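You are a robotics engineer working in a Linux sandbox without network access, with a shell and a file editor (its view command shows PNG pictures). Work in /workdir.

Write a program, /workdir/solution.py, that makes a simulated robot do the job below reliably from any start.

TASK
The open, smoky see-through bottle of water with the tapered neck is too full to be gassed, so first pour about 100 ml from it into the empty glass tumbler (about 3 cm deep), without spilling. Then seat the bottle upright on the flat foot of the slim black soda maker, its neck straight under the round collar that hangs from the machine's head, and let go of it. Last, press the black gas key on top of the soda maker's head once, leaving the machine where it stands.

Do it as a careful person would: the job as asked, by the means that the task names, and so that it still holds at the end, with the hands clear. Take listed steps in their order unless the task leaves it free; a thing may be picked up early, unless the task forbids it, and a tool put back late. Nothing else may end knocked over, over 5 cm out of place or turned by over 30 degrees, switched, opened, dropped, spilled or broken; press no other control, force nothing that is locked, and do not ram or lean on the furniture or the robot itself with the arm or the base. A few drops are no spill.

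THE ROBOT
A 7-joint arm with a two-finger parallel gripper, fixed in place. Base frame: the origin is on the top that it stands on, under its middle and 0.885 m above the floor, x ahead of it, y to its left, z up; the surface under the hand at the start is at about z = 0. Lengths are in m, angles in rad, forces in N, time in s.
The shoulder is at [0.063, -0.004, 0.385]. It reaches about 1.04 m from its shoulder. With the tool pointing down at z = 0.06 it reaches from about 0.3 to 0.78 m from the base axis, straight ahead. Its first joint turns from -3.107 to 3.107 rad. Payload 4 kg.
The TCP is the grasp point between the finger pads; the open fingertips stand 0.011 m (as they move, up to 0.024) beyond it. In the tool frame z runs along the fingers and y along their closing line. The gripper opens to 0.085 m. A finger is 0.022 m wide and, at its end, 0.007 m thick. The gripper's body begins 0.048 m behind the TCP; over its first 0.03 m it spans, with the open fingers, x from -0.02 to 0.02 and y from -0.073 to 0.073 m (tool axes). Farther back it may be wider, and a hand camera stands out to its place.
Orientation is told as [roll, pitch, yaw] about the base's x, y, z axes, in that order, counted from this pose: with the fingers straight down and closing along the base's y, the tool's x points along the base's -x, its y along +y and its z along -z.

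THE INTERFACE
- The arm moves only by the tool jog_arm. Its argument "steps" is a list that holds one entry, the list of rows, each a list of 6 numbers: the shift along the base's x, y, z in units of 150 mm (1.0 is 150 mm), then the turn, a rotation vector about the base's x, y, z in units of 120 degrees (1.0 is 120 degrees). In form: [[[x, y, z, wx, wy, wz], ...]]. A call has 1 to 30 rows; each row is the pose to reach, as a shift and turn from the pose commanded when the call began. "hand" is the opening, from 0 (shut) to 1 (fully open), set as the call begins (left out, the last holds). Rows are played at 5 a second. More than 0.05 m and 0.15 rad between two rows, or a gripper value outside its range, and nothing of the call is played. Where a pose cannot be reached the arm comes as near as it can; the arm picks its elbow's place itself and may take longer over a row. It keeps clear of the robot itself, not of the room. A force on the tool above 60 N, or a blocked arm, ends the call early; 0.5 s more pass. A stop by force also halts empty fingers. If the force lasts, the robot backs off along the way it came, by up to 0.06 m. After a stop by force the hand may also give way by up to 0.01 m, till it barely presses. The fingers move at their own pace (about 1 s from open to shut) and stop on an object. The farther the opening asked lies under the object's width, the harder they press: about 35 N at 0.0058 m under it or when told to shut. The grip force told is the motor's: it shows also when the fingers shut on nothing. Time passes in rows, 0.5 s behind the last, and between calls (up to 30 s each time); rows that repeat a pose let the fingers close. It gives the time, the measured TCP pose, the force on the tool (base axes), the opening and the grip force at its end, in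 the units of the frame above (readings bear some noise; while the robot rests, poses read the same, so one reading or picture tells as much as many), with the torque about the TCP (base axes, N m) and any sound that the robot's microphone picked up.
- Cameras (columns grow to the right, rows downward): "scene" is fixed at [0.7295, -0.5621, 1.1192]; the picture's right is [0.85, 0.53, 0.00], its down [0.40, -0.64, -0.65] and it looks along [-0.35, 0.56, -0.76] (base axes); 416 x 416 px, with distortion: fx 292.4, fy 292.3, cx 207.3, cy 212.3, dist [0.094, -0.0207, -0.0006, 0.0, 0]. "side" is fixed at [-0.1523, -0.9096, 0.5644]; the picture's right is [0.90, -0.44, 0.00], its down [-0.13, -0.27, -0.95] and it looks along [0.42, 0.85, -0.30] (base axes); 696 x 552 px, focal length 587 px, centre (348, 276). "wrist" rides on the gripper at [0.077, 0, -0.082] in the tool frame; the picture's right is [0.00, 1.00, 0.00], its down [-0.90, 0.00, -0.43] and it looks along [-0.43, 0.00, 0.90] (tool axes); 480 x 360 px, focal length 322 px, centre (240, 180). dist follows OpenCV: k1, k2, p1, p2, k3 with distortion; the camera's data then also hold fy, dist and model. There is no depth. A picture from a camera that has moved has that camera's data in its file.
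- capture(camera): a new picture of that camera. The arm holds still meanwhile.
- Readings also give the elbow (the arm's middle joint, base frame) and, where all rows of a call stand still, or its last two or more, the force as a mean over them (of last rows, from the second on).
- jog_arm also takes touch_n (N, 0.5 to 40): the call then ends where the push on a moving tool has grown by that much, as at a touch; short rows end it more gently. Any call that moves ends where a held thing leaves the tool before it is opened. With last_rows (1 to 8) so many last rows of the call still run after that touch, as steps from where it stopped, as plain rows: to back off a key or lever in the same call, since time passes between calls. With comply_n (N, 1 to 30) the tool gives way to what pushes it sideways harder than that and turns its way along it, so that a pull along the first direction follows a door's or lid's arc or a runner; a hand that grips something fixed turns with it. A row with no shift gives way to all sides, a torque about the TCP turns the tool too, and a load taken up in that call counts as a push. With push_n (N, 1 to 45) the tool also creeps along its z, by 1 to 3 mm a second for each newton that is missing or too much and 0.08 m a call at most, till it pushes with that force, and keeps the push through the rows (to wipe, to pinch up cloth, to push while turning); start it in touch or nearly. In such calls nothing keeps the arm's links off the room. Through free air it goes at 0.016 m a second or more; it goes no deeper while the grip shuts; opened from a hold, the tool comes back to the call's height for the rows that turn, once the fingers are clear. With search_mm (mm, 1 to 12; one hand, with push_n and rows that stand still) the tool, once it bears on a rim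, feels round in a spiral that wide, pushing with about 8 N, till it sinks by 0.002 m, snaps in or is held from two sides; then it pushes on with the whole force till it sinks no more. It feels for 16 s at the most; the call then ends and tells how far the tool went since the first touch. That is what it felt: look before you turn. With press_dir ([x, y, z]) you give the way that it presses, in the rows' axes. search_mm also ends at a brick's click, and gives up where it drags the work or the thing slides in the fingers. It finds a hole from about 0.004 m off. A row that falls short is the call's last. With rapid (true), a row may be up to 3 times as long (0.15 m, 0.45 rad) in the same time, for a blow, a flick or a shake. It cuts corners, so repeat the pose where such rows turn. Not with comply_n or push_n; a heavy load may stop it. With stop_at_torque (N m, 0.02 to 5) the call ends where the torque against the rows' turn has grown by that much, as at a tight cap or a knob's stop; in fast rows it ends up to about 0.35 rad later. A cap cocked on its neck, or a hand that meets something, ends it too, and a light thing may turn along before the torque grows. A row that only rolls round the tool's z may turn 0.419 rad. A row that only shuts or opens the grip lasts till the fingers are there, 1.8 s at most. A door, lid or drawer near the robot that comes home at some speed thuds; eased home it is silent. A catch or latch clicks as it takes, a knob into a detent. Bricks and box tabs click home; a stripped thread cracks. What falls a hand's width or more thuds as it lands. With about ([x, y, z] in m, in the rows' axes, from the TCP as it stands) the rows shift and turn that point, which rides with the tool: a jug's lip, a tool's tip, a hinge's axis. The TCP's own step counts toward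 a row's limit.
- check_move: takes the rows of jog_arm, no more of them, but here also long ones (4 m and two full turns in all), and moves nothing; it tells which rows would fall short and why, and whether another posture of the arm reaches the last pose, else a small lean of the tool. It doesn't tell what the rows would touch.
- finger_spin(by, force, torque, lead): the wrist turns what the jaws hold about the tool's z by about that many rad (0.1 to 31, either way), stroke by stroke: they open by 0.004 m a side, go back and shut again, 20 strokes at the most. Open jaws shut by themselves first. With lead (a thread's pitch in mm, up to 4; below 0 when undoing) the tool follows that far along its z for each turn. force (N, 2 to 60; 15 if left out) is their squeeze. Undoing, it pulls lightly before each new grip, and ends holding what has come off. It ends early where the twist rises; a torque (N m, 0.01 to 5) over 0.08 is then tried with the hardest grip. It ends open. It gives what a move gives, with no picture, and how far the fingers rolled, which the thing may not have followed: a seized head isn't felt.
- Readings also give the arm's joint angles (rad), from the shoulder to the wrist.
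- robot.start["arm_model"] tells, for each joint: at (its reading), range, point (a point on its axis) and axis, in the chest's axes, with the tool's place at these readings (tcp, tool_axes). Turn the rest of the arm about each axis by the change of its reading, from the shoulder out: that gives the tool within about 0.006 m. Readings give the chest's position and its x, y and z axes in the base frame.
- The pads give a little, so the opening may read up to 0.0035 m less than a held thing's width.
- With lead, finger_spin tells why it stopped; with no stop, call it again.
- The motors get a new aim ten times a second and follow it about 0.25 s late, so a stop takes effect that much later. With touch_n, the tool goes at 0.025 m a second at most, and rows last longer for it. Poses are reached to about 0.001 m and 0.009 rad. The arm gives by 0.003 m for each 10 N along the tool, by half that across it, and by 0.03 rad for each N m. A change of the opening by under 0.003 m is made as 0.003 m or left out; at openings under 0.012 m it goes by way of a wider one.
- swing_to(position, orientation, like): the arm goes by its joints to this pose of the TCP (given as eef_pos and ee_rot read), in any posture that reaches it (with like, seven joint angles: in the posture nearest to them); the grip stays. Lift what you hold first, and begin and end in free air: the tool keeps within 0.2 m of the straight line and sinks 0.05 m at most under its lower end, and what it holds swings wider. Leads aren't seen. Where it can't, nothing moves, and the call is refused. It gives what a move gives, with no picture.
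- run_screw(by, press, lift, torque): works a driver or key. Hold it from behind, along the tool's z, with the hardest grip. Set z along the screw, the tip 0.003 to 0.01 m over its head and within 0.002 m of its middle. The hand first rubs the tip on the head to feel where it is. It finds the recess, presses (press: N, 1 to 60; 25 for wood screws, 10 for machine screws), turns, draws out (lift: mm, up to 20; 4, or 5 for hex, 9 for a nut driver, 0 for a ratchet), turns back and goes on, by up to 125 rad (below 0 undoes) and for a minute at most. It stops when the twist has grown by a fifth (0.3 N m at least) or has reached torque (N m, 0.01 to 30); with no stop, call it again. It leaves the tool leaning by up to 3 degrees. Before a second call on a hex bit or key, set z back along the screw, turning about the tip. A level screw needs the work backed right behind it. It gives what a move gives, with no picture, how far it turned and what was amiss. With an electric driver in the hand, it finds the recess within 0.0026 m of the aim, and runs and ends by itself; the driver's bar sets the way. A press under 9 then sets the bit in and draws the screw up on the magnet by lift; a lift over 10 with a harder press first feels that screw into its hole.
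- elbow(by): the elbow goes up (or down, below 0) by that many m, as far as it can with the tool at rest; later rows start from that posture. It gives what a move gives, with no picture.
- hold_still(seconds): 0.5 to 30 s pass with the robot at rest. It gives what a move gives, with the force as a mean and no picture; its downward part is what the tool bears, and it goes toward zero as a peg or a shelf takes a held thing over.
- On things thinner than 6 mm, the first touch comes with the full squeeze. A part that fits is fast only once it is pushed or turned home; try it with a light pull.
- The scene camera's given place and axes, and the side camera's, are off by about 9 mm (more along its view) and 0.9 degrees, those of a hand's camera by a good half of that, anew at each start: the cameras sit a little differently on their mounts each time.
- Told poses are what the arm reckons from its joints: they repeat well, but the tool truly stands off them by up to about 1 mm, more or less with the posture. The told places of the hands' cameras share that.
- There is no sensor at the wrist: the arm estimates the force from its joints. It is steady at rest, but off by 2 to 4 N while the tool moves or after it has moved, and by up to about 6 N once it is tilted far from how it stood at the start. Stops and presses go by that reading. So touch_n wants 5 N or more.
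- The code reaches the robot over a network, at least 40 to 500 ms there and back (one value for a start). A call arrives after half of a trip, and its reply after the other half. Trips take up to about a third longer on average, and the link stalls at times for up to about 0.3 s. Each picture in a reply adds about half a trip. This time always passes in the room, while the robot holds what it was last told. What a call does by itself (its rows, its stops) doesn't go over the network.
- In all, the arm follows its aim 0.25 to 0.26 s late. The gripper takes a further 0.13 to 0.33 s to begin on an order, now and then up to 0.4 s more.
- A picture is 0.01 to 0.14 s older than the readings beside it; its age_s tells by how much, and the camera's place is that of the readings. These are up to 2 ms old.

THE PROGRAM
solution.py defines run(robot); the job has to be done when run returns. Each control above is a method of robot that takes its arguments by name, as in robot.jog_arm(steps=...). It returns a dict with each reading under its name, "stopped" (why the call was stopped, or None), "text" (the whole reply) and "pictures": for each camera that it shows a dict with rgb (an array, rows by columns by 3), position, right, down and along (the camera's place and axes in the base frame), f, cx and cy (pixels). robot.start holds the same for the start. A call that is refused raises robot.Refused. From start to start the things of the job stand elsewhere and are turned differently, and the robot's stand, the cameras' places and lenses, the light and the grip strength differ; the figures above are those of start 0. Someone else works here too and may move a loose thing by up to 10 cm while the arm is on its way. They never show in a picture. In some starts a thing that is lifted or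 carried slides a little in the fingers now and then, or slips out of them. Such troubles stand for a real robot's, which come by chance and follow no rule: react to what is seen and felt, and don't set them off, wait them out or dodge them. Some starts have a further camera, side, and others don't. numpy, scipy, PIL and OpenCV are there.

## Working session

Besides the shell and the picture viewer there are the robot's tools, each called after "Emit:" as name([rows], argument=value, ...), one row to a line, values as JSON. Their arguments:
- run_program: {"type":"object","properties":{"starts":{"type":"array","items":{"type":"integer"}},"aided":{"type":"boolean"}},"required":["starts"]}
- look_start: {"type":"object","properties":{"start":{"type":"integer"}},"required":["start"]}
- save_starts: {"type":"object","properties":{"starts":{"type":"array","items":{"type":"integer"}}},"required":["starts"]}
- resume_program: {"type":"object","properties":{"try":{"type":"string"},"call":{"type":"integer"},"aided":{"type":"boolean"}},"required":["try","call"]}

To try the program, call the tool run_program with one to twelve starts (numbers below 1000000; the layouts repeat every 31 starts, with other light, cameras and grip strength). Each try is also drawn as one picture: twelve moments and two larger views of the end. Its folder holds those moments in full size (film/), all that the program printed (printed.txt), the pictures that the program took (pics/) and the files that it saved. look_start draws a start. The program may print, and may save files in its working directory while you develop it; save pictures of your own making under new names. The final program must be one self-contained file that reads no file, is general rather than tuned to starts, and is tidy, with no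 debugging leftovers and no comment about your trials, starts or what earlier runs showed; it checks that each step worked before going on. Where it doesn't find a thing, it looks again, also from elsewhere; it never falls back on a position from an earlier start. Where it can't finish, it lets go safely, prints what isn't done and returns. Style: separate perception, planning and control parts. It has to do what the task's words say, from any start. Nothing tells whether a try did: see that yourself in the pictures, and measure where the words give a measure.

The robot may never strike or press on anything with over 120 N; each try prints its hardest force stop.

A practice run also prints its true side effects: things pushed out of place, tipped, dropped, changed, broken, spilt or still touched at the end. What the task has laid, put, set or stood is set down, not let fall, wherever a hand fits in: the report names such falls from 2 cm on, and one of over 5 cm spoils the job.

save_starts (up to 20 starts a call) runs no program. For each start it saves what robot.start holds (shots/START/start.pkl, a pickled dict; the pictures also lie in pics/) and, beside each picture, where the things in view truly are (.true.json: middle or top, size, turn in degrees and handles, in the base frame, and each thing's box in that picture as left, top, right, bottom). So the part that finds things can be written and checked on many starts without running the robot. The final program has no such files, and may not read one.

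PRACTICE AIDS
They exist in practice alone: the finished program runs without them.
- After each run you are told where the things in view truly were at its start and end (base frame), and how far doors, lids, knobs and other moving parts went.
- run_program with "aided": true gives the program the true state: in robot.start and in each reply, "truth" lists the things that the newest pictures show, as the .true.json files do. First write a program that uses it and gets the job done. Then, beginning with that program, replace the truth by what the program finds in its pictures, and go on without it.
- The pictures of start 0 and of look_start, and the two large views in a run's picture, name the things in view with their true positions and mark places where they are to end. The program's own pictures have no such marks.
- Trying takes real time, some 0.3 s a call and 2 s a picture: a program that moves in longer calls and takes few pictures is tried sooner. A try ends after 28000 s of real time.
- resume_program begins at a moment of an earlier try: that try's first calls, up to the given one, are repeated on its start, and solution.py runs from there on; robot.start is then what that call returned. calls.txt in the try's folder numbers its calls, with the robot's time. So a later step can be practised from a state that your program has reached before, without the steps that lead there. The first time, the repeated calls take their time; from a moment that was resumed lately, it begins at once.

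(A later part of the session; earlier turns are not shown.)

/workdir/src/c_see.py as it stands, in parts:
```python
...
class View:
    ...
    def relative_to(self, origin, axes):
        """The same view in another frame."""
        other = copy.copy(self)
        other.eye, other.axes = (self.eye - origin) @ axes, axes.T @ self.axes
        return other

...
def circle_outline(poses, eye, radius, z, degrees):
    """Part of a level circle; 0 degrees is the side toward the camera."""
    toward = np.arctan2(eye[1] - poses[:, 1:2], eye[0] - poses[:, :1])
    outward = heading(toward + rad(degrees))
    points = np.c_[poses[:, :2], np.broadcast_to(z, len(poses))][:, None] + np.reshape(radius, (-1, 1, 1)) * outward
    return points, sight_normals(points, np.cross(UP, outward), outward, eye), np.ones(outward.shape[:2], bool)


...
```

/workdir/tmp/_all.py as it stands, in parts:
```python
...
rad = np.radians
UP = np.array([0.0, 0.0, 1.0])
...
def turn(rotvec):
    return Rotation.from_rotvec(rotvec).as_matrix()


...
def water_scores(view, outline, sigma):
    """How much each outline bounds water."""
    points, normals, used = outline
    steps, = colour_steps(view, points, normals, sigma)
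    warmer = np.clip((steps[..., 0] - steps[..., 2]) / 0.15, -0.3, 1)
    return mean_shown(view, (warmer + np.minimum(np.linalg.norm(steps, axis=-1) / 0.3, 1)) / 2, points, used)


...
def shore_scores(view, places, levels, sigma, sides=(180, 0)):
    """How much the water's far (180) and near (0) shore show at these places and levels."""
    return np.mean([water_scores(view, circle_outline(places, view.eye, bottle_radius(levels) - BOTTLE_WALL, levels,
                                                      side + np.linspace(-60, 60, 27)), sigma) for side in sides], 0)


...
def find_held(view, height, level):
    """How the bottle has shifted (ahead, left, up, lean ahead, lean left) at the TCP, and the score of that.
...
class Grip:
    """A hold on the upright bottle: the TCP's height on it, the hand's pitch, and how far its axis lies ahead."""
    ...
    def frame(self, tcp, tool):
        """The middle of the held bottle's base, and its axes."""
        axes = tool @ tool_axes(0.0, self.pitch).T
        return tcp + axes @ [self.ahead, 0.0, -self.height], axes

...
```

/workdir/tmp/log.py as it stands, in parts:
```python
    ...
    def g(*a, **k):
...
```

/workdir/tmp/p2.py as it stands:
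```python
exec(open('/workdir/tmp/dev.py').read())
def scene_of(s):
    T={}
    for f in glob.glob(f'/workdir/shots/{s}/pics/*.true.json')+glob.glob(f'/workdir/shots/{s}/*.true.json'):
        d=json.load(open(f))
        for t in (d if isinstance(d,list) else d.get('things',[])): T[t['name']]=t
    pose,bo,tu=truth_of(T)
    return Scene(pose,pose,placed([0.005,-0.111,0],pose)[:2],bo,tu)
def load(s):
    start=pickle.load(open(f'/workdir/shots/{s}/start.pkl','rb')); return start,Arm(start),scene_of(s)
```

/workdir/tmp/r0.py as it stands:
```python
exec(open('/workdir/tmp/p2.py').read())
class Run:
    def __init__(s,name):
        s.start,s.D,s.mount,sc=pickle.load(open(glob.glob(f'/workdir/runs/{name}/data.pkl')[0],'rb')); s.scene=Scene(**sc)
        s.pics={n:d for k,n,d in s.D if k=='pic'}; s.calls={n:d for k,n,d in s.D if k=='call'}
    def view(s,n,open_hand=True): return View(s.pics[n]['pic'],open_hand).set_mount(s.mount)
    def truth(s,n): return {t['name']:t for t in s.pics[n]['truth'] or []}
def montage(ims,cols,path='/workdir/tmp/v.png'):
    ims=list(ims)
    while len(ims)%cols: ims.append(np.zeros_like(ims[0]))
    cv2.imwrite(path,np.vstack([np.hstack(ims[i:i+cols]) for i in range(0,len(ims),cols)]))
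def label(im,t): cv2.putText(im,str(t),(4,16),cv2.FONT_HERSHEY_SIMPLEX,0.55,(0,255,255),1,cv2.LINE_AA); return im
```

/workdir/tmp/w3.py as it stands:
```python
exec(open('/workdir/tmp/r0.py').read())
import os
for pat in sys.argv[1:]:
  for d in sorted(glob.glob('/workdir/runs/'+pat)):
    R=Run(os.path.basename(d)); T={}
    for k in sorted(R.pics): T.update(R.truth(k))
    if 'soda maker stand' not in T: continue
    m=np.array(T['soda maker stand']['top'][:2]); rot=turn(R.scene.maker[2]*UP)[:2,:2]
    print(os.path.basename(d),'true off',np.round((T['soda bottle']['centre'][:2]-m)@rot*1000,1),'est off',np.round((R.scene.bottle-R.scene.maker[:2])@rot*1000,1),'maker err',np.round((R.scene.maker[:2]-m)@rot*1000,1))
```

```bash
cd /workdir && python tmp/B.py '012*' | grep -v -E "> seat|> press_key" | cut -c1-200; python tmp/w1.py '012*' | cut -c1-170; python tmp/w3.py '012*'
```

```text
== 012_start10  end  256.1 
     38.2  #16 bottle err 4.1 f0.57
    127.3 > pour_out [0.3509, 0.3123, 0.015, 2.2253] 1.4686 
    251.3 . #117 rows 17 {'touch_n': 26.0} tcp [0.5726, 0.5513, 0.3657] F [-2.1, -5.9, 15.3] op 0.0000 gf 27 HEARD click
   levels [0.1205, 0.117, 0.096] poured [14, 100] grasps 3 swings 29 bottle err max 4.1 held min 0.66 seat off 3.0 maker err 2.1
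== 012_start11  end  266.7 
    126.7  #59 shift [ 2.6 -1.8] -2.2deg 0.68 
    128.9  #61 shift [-0.  -1.5] -3.9deg 0.69 ERR [-1.1 -0.6 -1.1] 4deg
    131.2  #63 shift [ 0.9 -1.9] -0.2deg 0.75 ERR [-0.9 -0.1 -1. ] -4deg
    131.2 > pour_out [0.444, -0.0733, 0.015, 1.309] 1.4692 
    262.1 . #120 rows 17 {'touch_n': 26.0} tcp [0.3152, 0.6427, 0.3656] F [1.9, -3.2, 18.2] op 0.0000 gf 32 HEARD click
   levels [0.118, 0.0868] poured [127] grasps 3 swings 24 bottle err max 2.8 held min 0.53 seat off 1.0 maker err 0.8
== 012_start12  end  189.0 
    70.4 > pour_out [0.3047, 0.2391, 0.015, 2.2253] 1.4717 
    184.5 . #89 rows 17 {'touch_n': 26.0} tcp [0.6074, 0.5838, 0.3646] F [-3.7, -0.2, 13.6] op 0.0000 gf 32 HEARD click
   levels [0.1173, 0.0893] poured [114] grasps 2 swings 19 bottle err max 2.5 held min 0.67 seat off 0.0 maker err 1.3
== 012_start4  end  287.8 
     93.0  #46 shift [ -1.4 -14.7] 0.0deg 0.83 
    93.0 ! check_grip Setback the bottle slid in the fingers
    139.4 > pour_out [0.1741, -0.3144, 0.015, 0.2618] 1.4729 
    204.3  #101 shift [ -0.7 -14.7] 2.1deg 0.83 
    210.2  #105 shift [ 0.4 -4.4] 0.0deg 0.89 
    210.2 ! check_grip Setback the bottle slid in the fingers
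    255.5  #130 shift [ 1.1 -3.3] 0.9deg 0.82 
    284.2 . #143 rows 17 {'touch_n': 26.0} tcp [0.7497, 0.1642, 0.3655] F [-4.0, -0.9, 12.7] op 0.0000 gf 22 HEARD click
   levels [0.1165, 0.0945] poured [90] grasps 5 swings 24 bottle err max 3.1 held min 0.60 seat off 3.0 maker err 2.9
== 012_start6  end  271.3 
    105.1  #55 shift [  1.7 -15.9] -2.5deg 0.93 
    105.1 ! check_grip Setback the bottle slid in the fingers
    123.6 > pour_out [0.0449, 0.3855, 0.015, 3.0107] 1.4723 
    187.5  #98 shift [ -0.7 -14.2] 0.6deg 0.97 
    190.4  #100 shift [ -2.3 -14.8] -0.9deg 0.95 
    190.4 ! check_grip Setback the bottle slid in the fingers
    209.6  #112 shift [-0.5 -4.7] -1.1deg 0.93 
    221.7  #120 shift [  2.4 -10.2] -6.2deg 0.87 
    245.4  #135 bottle err 3.8 f0.45
    266.7 . #144 rows 17 {'touch_n': 26.0} tcp [0.571, 0.6199, 0.3647] F [-4.7, -1.3, 12.4] op 0.0000 gf 13 HEARD click
   levels [0.1178, 0.0928] poured [102] grasps 5 swings 26 bottle err max 3.8 held min 0.66 seat off 1.0 maker err 0.5
== 012_start7  end  263.9 
    138.9 > pour_out [0.3182, 0.301, 0.015, 2.2253] 1.4705 
    144.2  #72 shift [ 3.  -0.9] -1.4deg 0.56 
    259.3 . #124 rows 17 {'touch_n': 26.0} tcp [0.5029, 0.5515, 0.3656] F [-0.5, -5.5, 15.4] op 0.0000 gf 28 HEARD click
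   levels [0.1173, 0.0928] poured [100] grasps 4 swings 23 bottle err max 1.5 held min 0.57 seat off 1.0 maker err 1.7
[535, 514, 490, 465, 438, 411, 382, 354, 325, 296, 267, 239, 210, 183]
012_start10 side   75 gf 36 lv 0.1188(0.0035) -> 0.0958(0.0002) poured 94 cmd 84.14 meas 84.39 head 2.37 [[-1.2, -0.0], [-0.2, -0.2], [-0.3, -0.2]]
012_start11 side   75 gf 41 lv 0.1185(0.0005) -> 0.0865(0.0003) poured 130 cmd 84.18 meas 84.27 head 0.94 [[-0.2, -0.1], [2.2, 0.1], [0.7, -0.0]]
012_start12 side   75 gf 40 lv 0.1175(0.0002) -> 0.0893(0.0000) poured 115 cmd 84.32 meas 84.47 head 1.53 [[-0.8, 0.3], [-0.2, 0.0], [-0.3, -0.0]]
012_start4 side   90 gf 31 lv 0.1170(0.0005) -> 0.0943(0.0002) poured 92 cmd 84.39 meas 84.17 head 1.94 [[-0.6, -0.0], [0.4, 0.2], [0.1, -0.2]]
012_start6 side   90 gf 22 lv 0.1173(0.0005) -> 0.0933(0.0005) poured 98 cmd 84.36 meas 84.17 head 1.80 [[-1.9, -0.3], [-0.9, -0.1], [-0.9, -0.0]]
012_start7 side   75 gf 37 lv 0.1180(0.0007) -> 0.0925(0.0003) poured 104 cmd 84.25 meas 84.44 head 1.96 [[-2.1, -0.0], [-1.4, -0.3], [-1.1, -0.1]]
012_start10 true off [ 2.1 -2.1] est off [1.6 0.8] maker err [ 1.8 -1.2]
012_start11 true off [ 1. -0.] est off [-0.6  1.3] maker err [ 0.2 -0.8]
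012_start12 true off [0. 0.] est off [-1.2 -0.7] maker err [-0.3 -1.3]
012_start4 true off [2.1 2.1] est off [0.7 3. ] maker err [2.3 1.7]
012_start6 true off [-0.7  0.7] est off [-1.5 -2.6] maker err [-0.4 -0.2]
012_start7 true off [0.7 0.7] est off [-0.2  0.6] maker err [ 1.7 -0.2]
```

Emit:
run_program(starts=[13,14,15,17,18,19], aided=true)

```text
start 13: the program ran to its end; ended at 304 s after 165 calls; force stops 0; side effects: none; picture: runs/013_start13/film.png
truly, at the start (base frame, m): soda bottle middle [0.447, 0.4, 0.111], turned -68.0 degrees; tumbler middle [0.443, 0.015, 0.046], turned 84.0 degrees; soda maker stand top [0.312, 0.625, 0.016], turned 0.0 degrees; soda maker gas key middle [0.312, 0.65, 0.34], slid to -0.0 (shut 0.0, open 0.004); ice maker lid middle [0.119, 0.635, 0.407], turned to -0.0 degrees (shut 0.0, open 100.0); ice maker ice key middle [-0.09, 0.585, 0.416], slid to -0.0 (shut 0.0, open 0.004); coffee machine lid middle [-0.254, 0.392, 0.346], turned to -0.0 degrees (shut 0.0, open 100.0); soda maker bottle collar middle [0.312, 0.625, 0.269], slid to 0.0 (shut 0.0, open 0.03); ice maker middle [0.04, 0.635, 0.205], turned 90.0 degrees
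truly, at the end (base frame, m): soda bottle middle [0.312, 0.626, 0.127], turned -86.0 degrees; tumbler middle [0.443, 0.013, 0.046], turned 87.0 degrees; soda maker gas key middle [0.312, 0.65, 0.34], slid to -0.0 (shut 0.0, open 0.004); ice maker lid middle [0.119, 0.635, 0.407], turned to -0.0 degrees (shut 0.0, open 100.0); soda maker bottle collar middle [0.312, 0.625, 0.269], slid to 0.0001 (shut 0.0, open 0.03); coffee canister lid middle [0.422, 0.63, 0.21], turned 180.0 degrees; soda maker middle [0.316, 0.67, 0.19], turned 0.0 degrees; ice maker ice key middle [-0.09, 0.585, 0.416], slid to -0.0 (shut 0.0, open 0.004)
truly, parts that move: soda maker gas key slides from 0 (shut) to 4 (open) mm: -0 at the start, -0 to 4 on the way, -0 at the end; ice maker lid turns from 0 (shut) to 100 (open) degrees: -0 at the start, -0 to -0 on the way, -0 at the end; ice maker ice key slides from 0 (shut) to 4 (open) mm: -0 at the start, -0 to -0 on the way, -0 at the end; coffee machine lid turns from 0 (shut) to 100 (open) degrees: -0 at the start, -0 to -0 on the way, -0 at the end; soda maker bottle collar slides from 0 (shut) to 30 (open) mm: 0 at the start, 0 to 0.1 on the way, 0.1 at the end

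start 14: the program ran to its end; ended at 274 s after 121 calls; force stops 0; side effects: none; picture: runs/013_start14/film.png
truly, at the start (base frame, m): soda bottle middle [0.294, 0.519, 0.111], turned -104.0 degrees; tumbler middle [0.205, 0.187, 0.046], turned 43.0 degrees; soda maker stand top [0.592, 0.646, 0.016], turned -45.0 degrees; soda maker gas key middle [0.61, 0.663, 0.34], slid to -0.0 (shut 0.0, open 0.004)
truly, at the end (base frame, m): soda bottle middle [0.592, 0.645, 0.127], turned 173.0 degrees; tumbler middle [0.205, 0.187, 0.046], turned 43.0 degrees; ice maker lid middle [0.462, 0.79, 0.407], turned to -0.0 degrees (shut 0.0, open 100.0); soda maker bottle collar middle [0.592, 0.646, 0.269], slid to 0.0 (shut 0.0, open 0.03); coffee canister lid middle [0.673, 0.571, 0.21], turned 135.0 degrees; soda maker middle [0.626, 0.675, 0.19], turned -45.0 degrees; ice maker ice key middle [0.279, 0.902, 0.416], slid to -0.0 (shut 0.0, open 0.004)
truly, parts that move: soda maker gas key slides from 0 (shut) to 4 (open) mm: -0 at the start, -0 to 4 on the way, -0 at the end; ice maker lid turns from 0 (shut) to 100 (open) degrees: -0 at the start, -0 to -0 on the way, -0 at the end; soda maker bottle collar slides from 0 (shut) to 30 (open) mm: 0 at the start, 0 to 0 on the way, 0 at the end; ice maker ice key slides from 0 (shut) to 4 (open) mm: -0 at the start, -0 to -0 on the way, -0 at the end

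start 15: the program ran to its end; ended at 257 s after 124 calls; force stops 0; side effects: none; picture: runs/013_start15/film.png
truly, at the start (base frame, m): soda bottle middle [0.415, -0.029, 0.111], turned 19.0 degrees; tumbler middle [0.227, -0.248, 0.046], turned 99.0 degrees; soda maker stand top [0.733, 0.151, 0.016], turned -45.0 degrees; soda maker gas key middle [0.751, 0.168, 0.34], slid to -0.0 (shut 0.0, open 0.004); ice maker ice key middle [0.421, 0.407, 0.416], slid to -0.0 (shut 0.0, open 0.004); coffee machine lid middle [0.168, 0.387, 0.346], turned to -0.0 degrees (shut 0.0, open 100.0); ice maker lid middle [0.603, 0.295, 0.407], turned to -0.0 degrees (shut 0.0, open 100.0); coffee machine middle [0.172, 0.391, 0.167], turned 135.0 degrees; ice maker middle [0.548, 0.35, 0.205], turned 45.0 degrees; coffee jug middle [0.215, 0.434, 0.106], turned 45.0 degrees; ice maker plug middle [0.238, 0.182, 0.09], turned 135.0 degrees
truly, at the end (base frame, m): tumbler middle [0.227, -0.248, 0.046], turned 99.0 degrees; ice maker lid middle [0.603, 0.295, 0.407], turned to -0.0 degrees (shut 0.0, open 100.0); coffee canister lid middle [0.815, 0.076, 0.21], turned 135.0 degrees; soda maker middle [0.768, 0.18, 0.19], turned -45.0 degrees; ice maker ice key middle [0.421, 0.407, 0.416], slid to -0.0 (shut 0.0, open 0.004)
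truly, parts that move: soda maker gas key slides from 0 (shut) to 4 (open) mm: -0 at the start, -0 to 4 on the way, -0 at the end; ice maker ice key slides from 0 (shut) to 4 (open) mm: -0 at the start, -0 to -0 on the way, -0 at the end; coffee machine lid turns from 0 (shut) to 100 (open) degrees: -0 at the start, -0 to -0 on the way, -0 at the end; ice maker lid turns from 0 (shut) to 100 (open) degrees: -0 at the start, -0 to -0 on the way, -0 at the end; soda maker bottle collar slides from 0 (shut) to 30 (open) mm: 0 at the start, 0 to 0 on the way, 0 at the end

start 17: the program ran to its end; ended at 232 s after 115 calls; force stops 0; side effects: none; picture: runs/013_start17/film.png
truly, at the start (base frame, m): soda bottle middle [0.441, 0.217, 0.111], turned -110.0 degrees; tumbler middle [0.231, 0.131, 0.046], turned -20.0 degrees; soda maker stand top [0.556, 0.54, 0.016], turned -45.0 degrees; soda maker gas key middle [0.574, 0.557, 0.34], slid to -0.0 (shut 0.0, open 0.004)
truly, at the end (base frame, m): soda bottle middle [0.554, 0.541, 0.127], turned -149.0 degrees; tumbler middle [0.231, 0.131, 0.046], turned -20.0 degrees; soda maker gas key middle [0.574, 0.557, 0.34], slid to -0.0 (shut 0.0, open 0.004); ice maker lid middle [0.427, 0.684, 0.407], turned to -0.0 degrees (shut 0.0, open 100.0); soda maker bottle collar middle [0.557, 0.54, 0.269], slid to 0.0 (shut 0.0, open 0.03); coffee canister lid middle [0.638, 0.465, 0.21], turned 135.0 degrees; soda maker middle [0.591, 0.569, 0.19], turned -45.0 degrees
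truly, parts that move: soda maker gas key slides from 0 (shut) to 4 (open) mm: -0 at the start, -0 to 4 on the way, -0 at the end; ice maker lid turns from 0 (shut) to 100 (open) degrees: -0 at the start, -0 to -0 on the way, -0 at the end; soda maker bottle collar slides from 0 (shut) to 30 (open) mm: 0 at the start, 0 to 0 on the way, 0 at the end; ice maker ice key slides from 0 (shut) to 4 (open) mm: -0 at the start, -0 to -0 on the way, -0 at the end

start 18: the program ran to its end; ended at 259 s after 126 calls; force stops 0; side effects: none; picture: runs/013_start18/film.png
truly, at the start (base frame, m): soda bottle middle [0.433, 0.354, 0.111], turned 70.0 degrees; tumbler middle [0.247, 0.175, 0.046], turned -162.0 degrees; soda maker stand top [0.556, 0.54, 0.016], turned -45.0 degrees; soda maker gas key middle [0.574, 0.557, 0.34], slid to -0.0 (shut 0.0, open 0.004)
truly, at the end (base frame, m): ice maker lid middle [0.427, 0.684, 0.407], turned to -0.0 degrees (shut 0.0, open 100.0); coffee canister lid middle [0.638, 0.465, 0.21], turned 135.0 degrees; soda maker middle [0.591, 0.569, 0.19], turned -45.0 degrees
truly, parts that move: soda maker gas key slides from 0 (shut) to 4 (open) mm: -0 at the start, -0 to 4 on the way, -0 at the end; ice maker lid turns from 0 (shut) to 100 (open) degrees: -0 at the start, -0 to -0 on the way, -0 at the end; soda maker bottle collar slides from 0 (shut) to 30 (open) mm: 0 at the start, 0 to 0 on the way, 0 at the end; ice maker ice key slides from 0 (shut) to 4 (open) mm: -0 at the start, -0 to -0 on the way, -0 at the end

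start 19: the program ran to its end; ended at 233 s after 112 calls; force stops 0; side effects: none; picture: runs/013_start19/film.png
truly, at the start (base frame, m): soda bottle middle [0.509, 0.196, 0.111], turned -172.0 degrees; tumbler middle [0.35, -0.006, 0.046], turned 123.0 degrees; soda maker stand top [0.412, 0.625, 0.016], turned 0.0 degrees; soda maker gas key middle [0.412, 0.65, 0.34], slid to -0.0 (shut 0.0, open 0.004)
truly, at the end (base frame, m): soda bottle middle [0.411, 0.627, 0.127], turned -170.0 degrees; tumbler middle [0.35, -0.006, 0.046], turned 123.0 degrees; soda maker gas key middle [0.412, 0.65, 0.34], slid to -0.0 (shut 0.0, open 0.004); ice maker lid middle [0.219, 0.635, 0.407], turned to -0.0 degrees (shut 0.0, open 100.0); coffee canister lid middle [0.522, 0.63, 0.21], turned 180.0 degrees; soda maker middle [0.416, 0.67, 0.19], turned 0.0 degrees; ice maker ice key middle [0.01, 0.585, 0.416], slid to -0.0 (shut 0.0, open 0.004)
truly, parts that move: soda maker gas key slides from 0 (shut) to 4 (open) mm: -0 at the start, -0 to 4 on the way, -0 at the end; ice maker lid turns from 0 (shut) to 100 (open) degrees: -0 at the start, -0 to -0 on the way, -0 at the end; ice maker ice key slides from 0 (shut) to 4 (open) mm: -0 at the start, -0 to -0 on the way, -0 at the end; coffee machine lid turns from 0 (shut) to 100 (open) degrees: -0 at the start, -0 to -0 on the way, -0 at the end; soda maker bottle collar slides from 0 (shut) to 30 (open) mm: 0 at the start, 0 to 0 on the way, 0 at the end
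```

```bash
cd /workdir && python tmp/B.py '013*' | grep -v -E "> seat|> press_key" | cut -c1-200; python tmp/w1.py '013*' | cut -c1-170; python tmp/w3.py '013*'
```

```text
== 013_start13  end  303.8 
     64.2  #32 shift [  1.7 -16.4] -1.2deg 0.90 
     67.2  #34 shift [  0.6 -14.6] -2.4deg 0.84 
    67.2 ! check_grip Setback the bottle slid in the fingers
    113.4  #61 shift [  1.5 -15.7] -1.0deg 0.83 
    113.4 ! check_grip Setback the bottle slid in the fingers
    132.4 > pour_out [0.326, -0.016, 0.015, 1.5708] 1.4717 
    154.0  #81 shift [ 2.3 -3.4] -7.8deg 0.52 
    154.0 ! check_grip Setback the bottle slid in the fingers
    203.8  #107 shift [-13.1 -16.3] -0.2deg 0.74 
    203.8 ! check_grip Setback the bottle slid in the fingers
    241.1  #131 shift [-0.  -5.6] -3.7deg 0.93 
    263.0  #144 bottle err 3.9 f0.39
    282.0  #157 bottle err 4.2 f0.41
    299.4 . #163 rows 17 {'touch_n': 26.0} tcp [0.3144, 0.6432, 0.3647] F [-1.5, -2.2, 17.8] op 0.0000 gf 10 HEARD click
   levels [0.1178, 0.09] poured [113] grasps 7 swings 22 bottle err max 4.2 held min 0.53 seat off 1.0 maker err 1.5
== 013_start14  end  273.3 
    131.5 > pour_out [0.3218, 0.2163, 0.015, 2.0944] 1.4717 
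    268.5 . #118 rows 17 {'touch_n': 26.0} tcp [0.6046, 0.6516, 0.3639] F [-1.6, -3.3, 14.7] op 0.0000 gf 28 HEARD click
   levels [0.1165, 0.089] poured [112] grasps 3 swings 26 bottle err max 2.4 held min 0.62 seat off 1.0 maker err 1.5
== 013_start15  end  256.9 
     79.1  #38 shift [2.6 0.6] -0.7deg 0.87 
    128.7 > pour_out [0.2265, -0.3697, 0.015, 0.2618] 1.4729 
    252.4 . #122 rows 16 {'touch_n': 26.0} tcp [0.7468, 0.1614, 0.3656] F [-4.2, 0.4, 16.4] op 0.0000 gf 28 HEARD click
   levels [0.118, 0.093] poured [102] grasps 3 swings 26 bottle err max 1.9 held min 0.58 seat off 1.0 maker err 1.1
== 013_start17  end  232.4 
    112.8 > pour_out [0.3491, 0.1452, 0.015, 1.9635] 1.4729 
    228.0 . #113 rows 17 {'touch_n': 26.0} tcp [0.569, 0.5495, 0.3663] F [-0.7, -5.4, 16.1] op 0.0000 gf 19 HEARD click
   levels [0.116, 0.0945] poured [88] grasps 3 swings 24 bottle err max 2.2 held min 0.61 seat off 2.2 maker err 1.4
== 013_start18  end  258.7 
    118.0  #58 shift [  2.6 -14.3] -0.4deg 0.91 
    118.0 ! check_grip Setback the bottle slid in the fingers
    137.0 > pour_out [0.3641, 0.2063, 0.015, 2.0944] 1.4723 
    254.3 . #124 rows 17 {'touch_n': 26.0} tcp [0.5705, 0.5506, 0.3662] F [-1.7, -4.8, 14.6] op 0.0000 gf 33 HEARD click
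   levels [0.117, 0.0913] poured [105] grasps 4 swings 27 bottle err max 2.1 held min 0.60 seat off 2.0 maker err 1.3
== 013_start19  end  233.1 
    92.7 > pour_out [0.4453, -0.0791, 0.015, 1.4399] 1.4692 
    228.7 . #110 rows 17 {'touch_n': 26.0} tcp [0.4127, 0.6441, 0.3655] F [-1.6, -2.6, 14.8] op 0.0000 gf 33 HEARD click
   levels [0.1175, 0.0955] poured [90] grasps 3 swings 22 bottle err max 1.4 held min 0.63 seat off 2.2 maker err 2.0
[535, 514, 490, 465, 438, 411, 382, 354, 325, 296, 267, 239, 210, 183]
013_start13 side  -75 gf 19 lv 0.1175(0.0003) -> 0.0900(0.0000) poured 112 cmd 84.32 meas 84.21 head 1.37 [[0.6, 0.0], [-0.2, 0.1], [-7.8, 0.2]]
013_start14 side   75 gf 37 lv 0.1175(0.0010) -> 0.0890(0.0000) poured 116 cmd 84.32 meas 84.53 head 1.55 [[-0.6, 0.1], [-0.7, 0.1], [-1.6, -0.1]]
013_start15 side   75 gf 36 lv 0.1170(0.0010) -> 0.0928(0.0002) poured 99 cmd 84.39 meas 84.34 head 1.90 [[0.6, 0.2], [0.0, 0.0], [-0.1, 0.0]]
013_start17 side   75 gf 28 lv 0.1170(0.0010) -> 0.0945(0.0000) poured 92 cmd 84.39 meas 84.64 head 2.44 [[-0.8, 0.2], [-1.3, 0.1], [-2.1, -0.1]]
013_start18 side   75 gf 42 lv 0.1173(0.0003) -> 0.0913(0.0000) poured 106 cmd 84.36 meas 84.29 head 1.63 [[-0.3, -0.1], [-1.3, -0.3], [0.3, -0.3]]
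013_start19 side   60 gf 42 lv 0.1185(0.0010) -> 0.0950(0.0005) poured 96 cmd 84.18 meas 83.97 head 1.84 [[-0.1, 0.1], [-0.0, 0.1], [0.4, -0.1]]
013_start13 true off [1. 0.] est off [-2.   2.6] maker err [1.  1.1]
013_start14 true off [-0.7 -0.7] est off [ 0.4 -0.8] maker err [-1.  -1.1]
013_start15 true off [ 0.7 -0.7] est off [-0.1 -1.3] maker err [ 0.  -1.1]
013_start17 true off [-0.7  2.1] est off [0.4 3.4] maker err [-1.4  0.4]
013_start18 true off [-1.4 -1.4] est off [-1.1  0.3] maker err [ 1.  -0.8]
013_start19 true off [2. 1.] est off [0.2 0.7] maker err [2.  0.5]
```

```bash
cd /workdir && grep -E "picture" runs/013_start13/log.txt | grep tumbler | sed -E 's/ +/ /g' | awk '{t=$(NF-2) $(NF-1) $NF; if (t!=p) print; p=t}' | cut -c1-160; awk '$1>=132 && $1<=222' runs/013_start13/log.txt | grep -v -E "rim_missing|held_shift|check_grip  0|water_level|fit_outline|search_near|> tilt|> look|< look|> rise" | sed -E 's/ +/ /g' | cut -c1-190
```

```text
 6.4 . #3 picture wrist soda bottle [0.447, 0.4, 0.111] tumbler [0.443, 0.015, 0.046] 
 210.7 . #111 picture wrist soda bottle [0.358, 0.143, 0.111] tumbler [0.443, 0.013, 0.046] 
 132.4 . #72 rows 8 tcp [0.3258, -0.0192, 0.0991] F [-2.4, -0.1, -3.8] op 0.0728 gf 20 
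 132.4 . #73 picture wrist soda bottle [0.327, -0.016, 0.127] tumbler [0.443, 0.015, 0.046] 
 132.4 < find_held 0.0830 0.1175 = ([0.0001, -0.0007, -0.0003, 0.0105, 0.0001], 0.8256) cpu 0.6
 132.4 > pour_out [0.326, -0.016, 0.015, 1.5708] 1.4717 
 137.2 . #74 rows 18 tcp [0.3264, -0.0192, 0.0936] F [-0.2, -0.6, -2.4] op 0.0728 gf 20 
 137.2 . #75 picture wrist soda bottle [0.349, -0.01, 0.108] 56 tumbler [0.443, 0.015, 0.046] 
 137.2 < find_held 0.0830 None = ([0.0001, 0.0001, 0.0001, -0.0034, 0.0009], 0.5923) cpu 0.6
 140.3 . #76 rows 9 tcp [0.3119, -0.0223, 0.1094] F [-0.6, -0.1, -4.4] op 0.0728 gf 20 
 144.8 . #77 rows 20 tcp [0.3114, -0.0234, 0.122] F [-2.9, -0.4, -3.5] op 0.0728 gf 20 
 146.0 . #78 rows 3 tcp [0.3114, -0.0233, 0.1231] F [-2.4, 0.2, -3.6] op 0.0728 gf 20 
 151.6 . #79 {'seconds': 5.0} tcp [0.3112, -0.0232, 0.1233] F [-2.4, 0.4, -3.3] op 0.0728 gf 19 
 154.0 . #80 rows 9 tcp [0.3263, -0.0187, 0.0936] F [-3.1, -0.3, -3.5] op 0.0728 gf 19 
 154.0 . #81 picture wrist soda bottle [0.346, -0.012, 0.106] 54 tumbler [0.443, 0.015, 0.046] 
 154.0 < find_held 0.0830 None = ([0.0023, 0.0003, -0.0034, -0.1357, 0.0038], 0.5273) cpu 0.6
 154.0 ! check_grip Setback the bottle slid in the fingers
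 159.0 . #82 rows 19 tcp [0.326, -0.0193, 0.1019] F [-0.8, 1.0, -2.6] op 0.0728 gf 19 
 159.0 > set_down 
 159.0 > lower 
 160.4 . #83 rows 4 {'touch_n': 8.0} tcp [0.3258, -0.0181, 0.09] F [-1.3, 0.1, -1.8] op 0.0728 gf 19 
 162.0 . #84 rows 7 {'touch_n': 6.0} tcp [0.3259, -0.019, 0.088] F [-0.7, -0.2, -1.7] op 0.0728 STOP stopped in row 5: the force on the tool changed by as much as was asked; the commanded po
 163.1 . #85 rows 1 {'hand': 1.0} tcp [0.3256, -0.0188, 0.0882] F [-1.4, -0.2, 0.8] op 0.0852 gf 0 
 166.3 . #86 rows 13 tcp [0.3261, -0.129, 0.083] F [-2.1, 0.4, 2.1] op 0.0852 gf 0 
 166.3 . #87 picture wrist soda bottle [0.328, -0.015, 0.111] tumbler [0.443, 0.015, 0.046] 
 166.3 < locate_bottle = True cpu 0.1
 166.3 > seat 
 169.3 . #88 rows 11 tcp [0.326, -0.1292, 0.2496] F [-0.9, -0.3, -1.1] op 0.0852 gf 0 
 169.3 > find_maker 
 171.7 . #89 swing tcp [0.4669, 0.1103, 0.2988] F [-2.0, -1.2, 1.0] op 0.0852 gf 0 
 174.1 . #90 swing tcp [0.3945, 0.4089, 0.3718] F [-0.1, -1.2, 1.6] op 0.0852 gf 0 
 174.1 . #91 picture wrist soda bottle [0.328, -0.015, 0.111] tumbler [0.443, 0.015, 0.046] 
 174.1 > line_up seat_goals 
 174.1 < plan Goals(40, 8.4) = Carry([0.327, -0.0147, 0.015, 1.3963]->[0.3102, 0.511, 0.015, 1.6692] cost 15.6) cpu 2.1
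 174.1 > face_bottle Carry([0.327, -0.0147, 0.015, 1.3963]->[0.3102, 0.511, 0.015, 1.6692] cost 15.6) 
 174.1 > come_before [-1.0814, 1.283, 0.082, 1.6694, 2.5044, -1.4559, -0.0518] 
 179.6 . #92 swing tcp [0.6715, 0.1537, 0.2174] F [-1.3, 0.6, 0.3] op 0.0852 gf 0 
 182.5 . #93 swing tcp [0.7488, -0.0616, 0.2446] F [0.0, -0.1, -0.8] op 0.0852 gf 0 
 185.4 . #94 swing tcp [0.6086, -0.1185, 0.2378] F [0.6, 0.6, 2.0] op 0.0852 gf 0 
 188.3 . #95 swing tcp [0.3066, -0.1299, 0.2505] F [0.2, 0.0, 1.7] op 0.0852 gf 0 
 188.3 . #96 picture wrist soda bottle [0.328, -0.015, 0.111] tumbler [0.443, 0.015, 0.046] 
 188.3 < locate_bottle = True cpu 0.1
 190.9 . #97 rows 9 tcp [0.3067, -0.13, 0.124] F [-0.8, 0.0, 3.0] op 0.0852 gf 0 
 193.1 . #98 rows 8 {'touch_n': 9.0} tcp [0.3065, -0.1298, 0.1004] F [-1.2, 0.1, 2.3] op 0.0852 gf 0 
 193.1 . #99 picture wrist soda bottle [0.328, -0.015, 0.111] tumbler [0.443, 0.015, 0.046] 
 193.1 < locate_bottle = True cpu 0.1
 193.1 < face_bottle = True cpu 0.2
 193.1 < line_up = Carry([0.3269, -0.0151, 0.015, 1.3963]->[0.3102, 0.511, 0.015, 1.6692] cost 15.6) cpu 2.5
 193.1 > carry Carry([0.3269, -0.0151, 0.015, 1.3963]->[0.3102, 0.511, 0.015, 1.6692] cost 15.6) 
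 193.1 > grasp Grip(0.1000 18.0 0.0070) 1.3963 
 194.4 . #100 rows 3 tcp [0.3143, -0.0857, 0.1] F [-1.5, -0.9, 2.1] op 0.0852 gf 0 
 194.4 . #101 picture wrist soda bottle [0.328, -0.015, 0.111] tumbler [0.443, 0.015, 0.046] 
 194.4 < locate_bottle = True cpu 0.1
 197.4 . #102 rows 11 tcp [0.3257, -0.0222, 0.0996] F [-0.2, -1.6, 1.6] op 0.0852 gf 0 
 199.1 . #103 rows 1 {'hand': 0.0} tcp [0.3257, -0.0223, 0.0997] F [0.4, -1.6, 2.0] op 0.0748 gf 20 
 200.0 . #104 rows 2 tcp [0.3265, -0.0226, 0.1155] F [-0.5, 0.1, -3.6] op 0.0748 gf 19 
 200.0 . #105 picture wrist soda bottle [0.328, -0.015, 0.127] tumbler [0.443, 0.015, 0.046] 
 200.0 < find_held 0.1000 0.0900 = ([0.001, 0.0003, -0.0002, -0.0292, -0.002], 0.9593) cpu 0.7
 203.8 . #106 rows 12 tcp [0.3564, 0.1484, 0.117] F [-1.3, -4.3, 6.2] op 0.0748 gf 20 
 203.8 . #107 picture wrist soda bottle [0.357, 0.143, 0.111] 1 tumbler [0.443, 0.015, 0.046] 
 203.8 < find_held 0.1000 0.0900 = ([-0.0131, 0.0001, -0.0163, -0.0035, -0.004], 0.7432) cpu 0.8
 203.8 ! check_grip Setback the bottle slid in the fingers
 203.8 ! carry Setback the bottle slid in the fingers
 203.8 > set_down 
 203.8 > lower 
 206.0 . #108 rows 5 {'touch_n': 6.0} tcp [0.3566, 0.1486, 0.1169] F [-1.0, -1.0, -0.5] op 0.0748 STOP stopped in row 4: the force on the tool changed by as much as was asked; the commanded 
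 207.2 . #109 rows 1 {'hand': 1.0} tcp [0.3574, 0.1494, 0.1167] F [-0.8, -1.6, 1.7] op 0.0852 gf 0 
 210.7 . #110 rows 15 tcp [0.3586, 0.0272, 0.1021] F [-1.9, 4.3, 5.5] op 0.0848 gf 0 
 210.7 . #111 picture wrist soda bottle [0.358, 0.143, 0.111] tumbler [0.443, 0.013, 0.046] 
 210.7 < locate_bottle = True cpu 0.1
 210.7 > line_up seat_goals 
 210.7 < plan Goals(40, 8.4) = Carry([0.3579, 0.1437, 0.015, 1.309]->[0.3102, 0.511, 0.015, 1.6692] cost 20.1) cpu 2.0
 210.7 > face_bottle Carry([0.3579, 0.1437, 0.015, 1.309]->[0.3102, 0.511, 0.015, 1.6692] cost 20.1) 
 210.7 > come_before [-1.1226, 1.3293, -0.2331, 2.1173, 2.3096, -0.8883, 0.0638] 
 215.7 . #112 rows 10 tcp [0.3585, 0.0259, 0.2473] F [-1.2, 0.2, 0.5] op 0.0852 gf 0 
 217.4 . #113 swing tcp [0.3273, 0.0309, 0.2502] F [1.3, 0.4, 1.0] op 0.0852 gf 0 
 217.4 . #114 picture wrist soda bottle [0.358, 0.143, 0.111] tumbler [0.443, 0.013, 0.046] 
 217.4 < locate_bottle = True cpu 0.1
 220.0 . #115 rows 9 tcp [0.3278, 0.0306, 0.1243] F [-0.4, 0.4, 2.4] op 0.0852 gf 0 
```

```bash
cd /workdir && cat > tmp/h10.py <<'E'
exec(open('/workdir/tmp/r0.py').read())
import os,re
for d in sorted(glob.glob('/workdir/runs/01[1-3]*')):
    name=os.path.basename(d); R=Run(name); n=None; out=[]
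    for line in open(d+'/log.txt'):
        m=re.search(r'#(\d+) picture',line)
        if m: n=int(m.group(1))
        m=re.search(r'< find_held +([0-9.]+) (\S+) += \(\[(.*)\], ',line)
        if m and m.group(2)!='None':
            p=R.pics[n]; g=Grip(**p['grip']); s=np.array(eval(m.group(3))); lev=float(m.group(2))
            if abs(s[2])>0.0025: continue
            b,a=g.frame(p['tcp'],p['axes']); v=R.view(n,False).relative_to(b,a)
            levels=np.arange(0.045,0.19,0.00025)
            sc=ndimage.gaussian_filter1d(shore_scores(v,np.zeros((len(levels),2)),levels,1.2,sides=(180,)),1.5)
            k=np.argmax(sc); rival=sc[np.abs(levels-levels[k])>0.005].max()
            out.append((('P' if g.height<0.09 and g.pitch<rad(16) else 'c')+('+' if lev>0.11 else '-'),(levels[k]-lev)*1000,sc[k],rival))
    print(name[4:],' '.join('%s%.1f'%(o[0],o[1])+('(%.2f/%.2f)'%o[2:] if o[2]<1.3*o[3] else '') for o in out),'min %.2f'%min(o[2] for o in out))
E
python tmp/h10.py | sed -e 's/c+/ /g; s/c-/ c/g; s/P+/ P/g'
```

```text
start1  0.8  -0.2  -0.7  -0.2  -1.0  -2.2  -2.2  -1.2  -1.7  -0.7  -0.2  P-0.5  P-0.2  P-1.0  c1.0  c1.5  c0.5  c1.0  c0.8  c1.0  c1.0  c1.5  c2.0  c1.5 min 0.56
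start2  2.0  2.7  -0.8  -0.5  -3.0  -4.3  P-0.5  P0.5  c0.7  c1.2  c-1.3  c-1.5  c2.0  c1.7  c1.7  c2.0  c2.2 min 0.59
start3  P0.5  P0.0  c1.0  c2.3  c2.3  c1.0  c1.3  c1.3  c2.0  c1.8 min 0.67
start5  0.5  0.3  0.3  -0.2  P-1.0  P-0.5  c0.2  c-0.8  c-1.0  c-0.3  c-0.0  c-0.0  c-0.8  c-0.8  c-1.0 min 0.74
start8  -2.3  -2.3  -1.5  -1.8  P1.0  P0.2  c-0.0  c-0.0  c0.5  c0.2  c0.2  c0.2  c0.2  c0.5 min 0.77
start9  1.0  0.8  0.3  P1.0  P1.0  c0.8  c0.3  c0.3  c0.5  c-1.2  c-1.2  c-2.5  c-1.5  c-3.5 min 0.74
start10  -0.0  0.2  -0.8  P-0.0  P0.2  c0.5  c2.2  c2.5  c1.7  c2.0  c2.2  c2.0 min 0.72
start11  -0.5  -0.2  -0.5  P-0.5  P-1.2  P-2.5  -1.5  c0.3  c-1.0  c-0.5  c-0.7  c0.0  c-0.2  c0.0  c-0.5  c-0.5 min 0.60
start12  P0.8  P0.0  c0.7  c0.5  c1.5  c1.2  c1.2  c1.2  c1.7  c2.0 min 0.75
start4  1.5  1.8  2.0  2.0  P2.3  P1.5  c-0.5  c0.7  c0.5  c-2.0  c-1.8  c-1.5  c-1.8  c-1.0  c0.5 min 0.75
start6  0.7  -1.3  -4.0  P1.5  P-2.5  c1.0  c-1.0  c-0.8  c1.2  c-0.3  c-0.0  c-0.3  c-0.8  c-1.0 min 0.70
start7  1.8  1.8  1.0  0.8  1.3  P1.3  P1.0  c-0.2  c1.3  c-0.5  c1.0  c0.8  c0.3  c1.0 min 0.78
start13  0.5  -0.7  -0.2  0.0  P0.0  P0.0  c0.5  c0.3  c0.0  c-0.5  c0.8  c-1.7  c-3.0  c-3.2  c-3.7  c1.8 min 0.74
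start14  -0.7  -0.5  0.0  P0.3  P-0.2  c0.8  c0.5  c1.8  c2.0  c2.0  c1.3  c1.5  c1.3 min 0.74
start15  2.0  2.5  2.0  2.5  0.3  P1.5  P1.0  c2.0  c1.7  c0.7  c-0.3  c1.0  c0.5  c0.5  c0.2  c0.7 min 0.76
start17  1.8  1.8  P1.8  P-2.2  c1.5  c1.5  c2.8  c1.8  c2.0  c2.3  c2.5  c2.3 min 0.79
start18  0.5  0.2  P0.5  P0.5  c-0.8  c0.2  c2.0  c2.0  c1.7  c-2.3  c-2.0 min 0.72
start19  0.0  0.5  -0.2  P-0.7  P-0.7  c1.0  c1.0  c0.8  c0.5  c1.5  c1.3  c0.5  c1.0  c0.5 min 0.72
```

```bash
cd /workdir && cat > tmp/h11.py <<'E'
exec(open('/workdir/tmp/r0.py').read())
import os,re
from multiprocessing import Pool
def one(d):
    name=os.path.basename(d); R=Run(name); n=None; out=[]
    for line in open(d+'/log.txt'):
        m=re.search(r'#(\d+) picture',line)
        if m: n=int(m.group(1))
        m=re.search(r'< find_held +([0-9.]+) (\S+) += \(\[(.*)\], ',line)
        if m and m.group(2)!='None':
            p=R.pics[n]; g=Grip(**p['grip']); lev=float(m.group(2))
            P=abs(g.ahead-0.003)<0.004 and g.pitch<rad(16) and g.height<0.1 
            if not P and not (lev<0.11 and len(out)<7): continue
            b,a=g.frame(p['tcp'],p['axes']); v=R.view(n,False).relative_to(b,a)
            s,score=find_held(v,g.height,None)
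            ax=turn([-s[4],s[3],0]); base=s[:3]+g.height*(UP-ax[:,2])
            levels=np.arange(0.045,0.19,0.00025); surf=base+levels[:,None]*ax[:,2]
            sc=ndimage.gaussian_filter1d(water_scores(v,circle_outline(surf,v.eye,0.036,surf[:,2],180+np.linspace(-60,60,27)),1.2),1.5)
            k=np.argmax(sc)
            out.append((('P' if P else 'c'),(levels[k]-lev)*1000,score))
    return name,out
E=[]
with Pool(2) as P:
  for name,out in P.imap(one,sorted(glob.glob('/workdir/runs/01[1-3]*'))):
    print(name[4:],' '.join('%s%.1f'%(o[0],o[1]) for o in out),'min %.2f'%min(o[2] for o in out)); E+=[o[1] for o in out]
print(np.mean(E),np.std(E))
E
OMP_NUM_THREADS=1 python tmp/h11.py
```

```text
start1 P-1.7 P-1.5 P-1.7 P-2.2 c-0.2 c-0.5 c-0.2 min 0.56
start2 P-0.5 P2.0 c-0.5 c-0.3 c-0.3 c-1.3 c-0.3 min 0.57
start3 P-0.7 P-1.0 c0.0 c0.3 c-0.5 c-0.2 c-0.7 min 0.62
start5 P-0.7 P-0.2 c-1.8 c-2.3 c-1.8 c-3.3 c-1.8 min 0.52
start8 P-1.5 P-2.0 c-2.5 c-2.0 c-1.8 c-2.0 c-1.8 min 0.63
start9 P-0.7 P-0.7 c-1.2 c-2.0 c-1.2 c-1.0 c-1.5 min 0.61
start10 P-2.0 P-2.8 c-1.5 c-0.0 c-0.8 c-0.8 c-0.3 min 0.60
start11 P-1.0 P-2.0 P-2.0 c-1.0 c-1.0 c-0.5 c-1.5 min 0.51
start12 P-0.2 P-1.5 c-0.5 c-0.5 c1.0 c-0.0 c-0.3 min 0.60
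start4 P-0.2 P0.0 P-0.2 c-3.3 c-1.3 c-3.8 c-1.0 min 0.52
start6 P0.5 P0.5 P-1.0 c-0.8 c-2.8 c-1.0 c-0.8 min 0.60
start7 P-1.2 P-1.7 c-0.7 c-0.2 c-1.7 c-1.5 c-1.2 min 0.59
start13 P-1.7 P-0.5 P-0.5 c-0.7 c-22.7 c-0.2 c-0.2 min 0.44
start14 P-0.7 P-0.7 c-0.5 c-0.7 c0.5 c0.8 c0.3 min 0.60
start15 P0.0 P-0.2 c-0.3 c0.2 c-1.0 c-1.0 c-0.3 min 0.55
start17 P0.3 P-0.2 c-0.2 c-0.2 c1.3 c0.8 c0.0 min 0.61
start18 P1.0 P-0.8 P0.5 c-0.8 c-0.5 c0.5 c1.0 min 0.59
start19 P-1.0 P-1.2 c-0.2 c-0.7 c-0.5 c-0.2 c-0.7 min 0.59
-0.9837301587301107 2.1628889169044805
```

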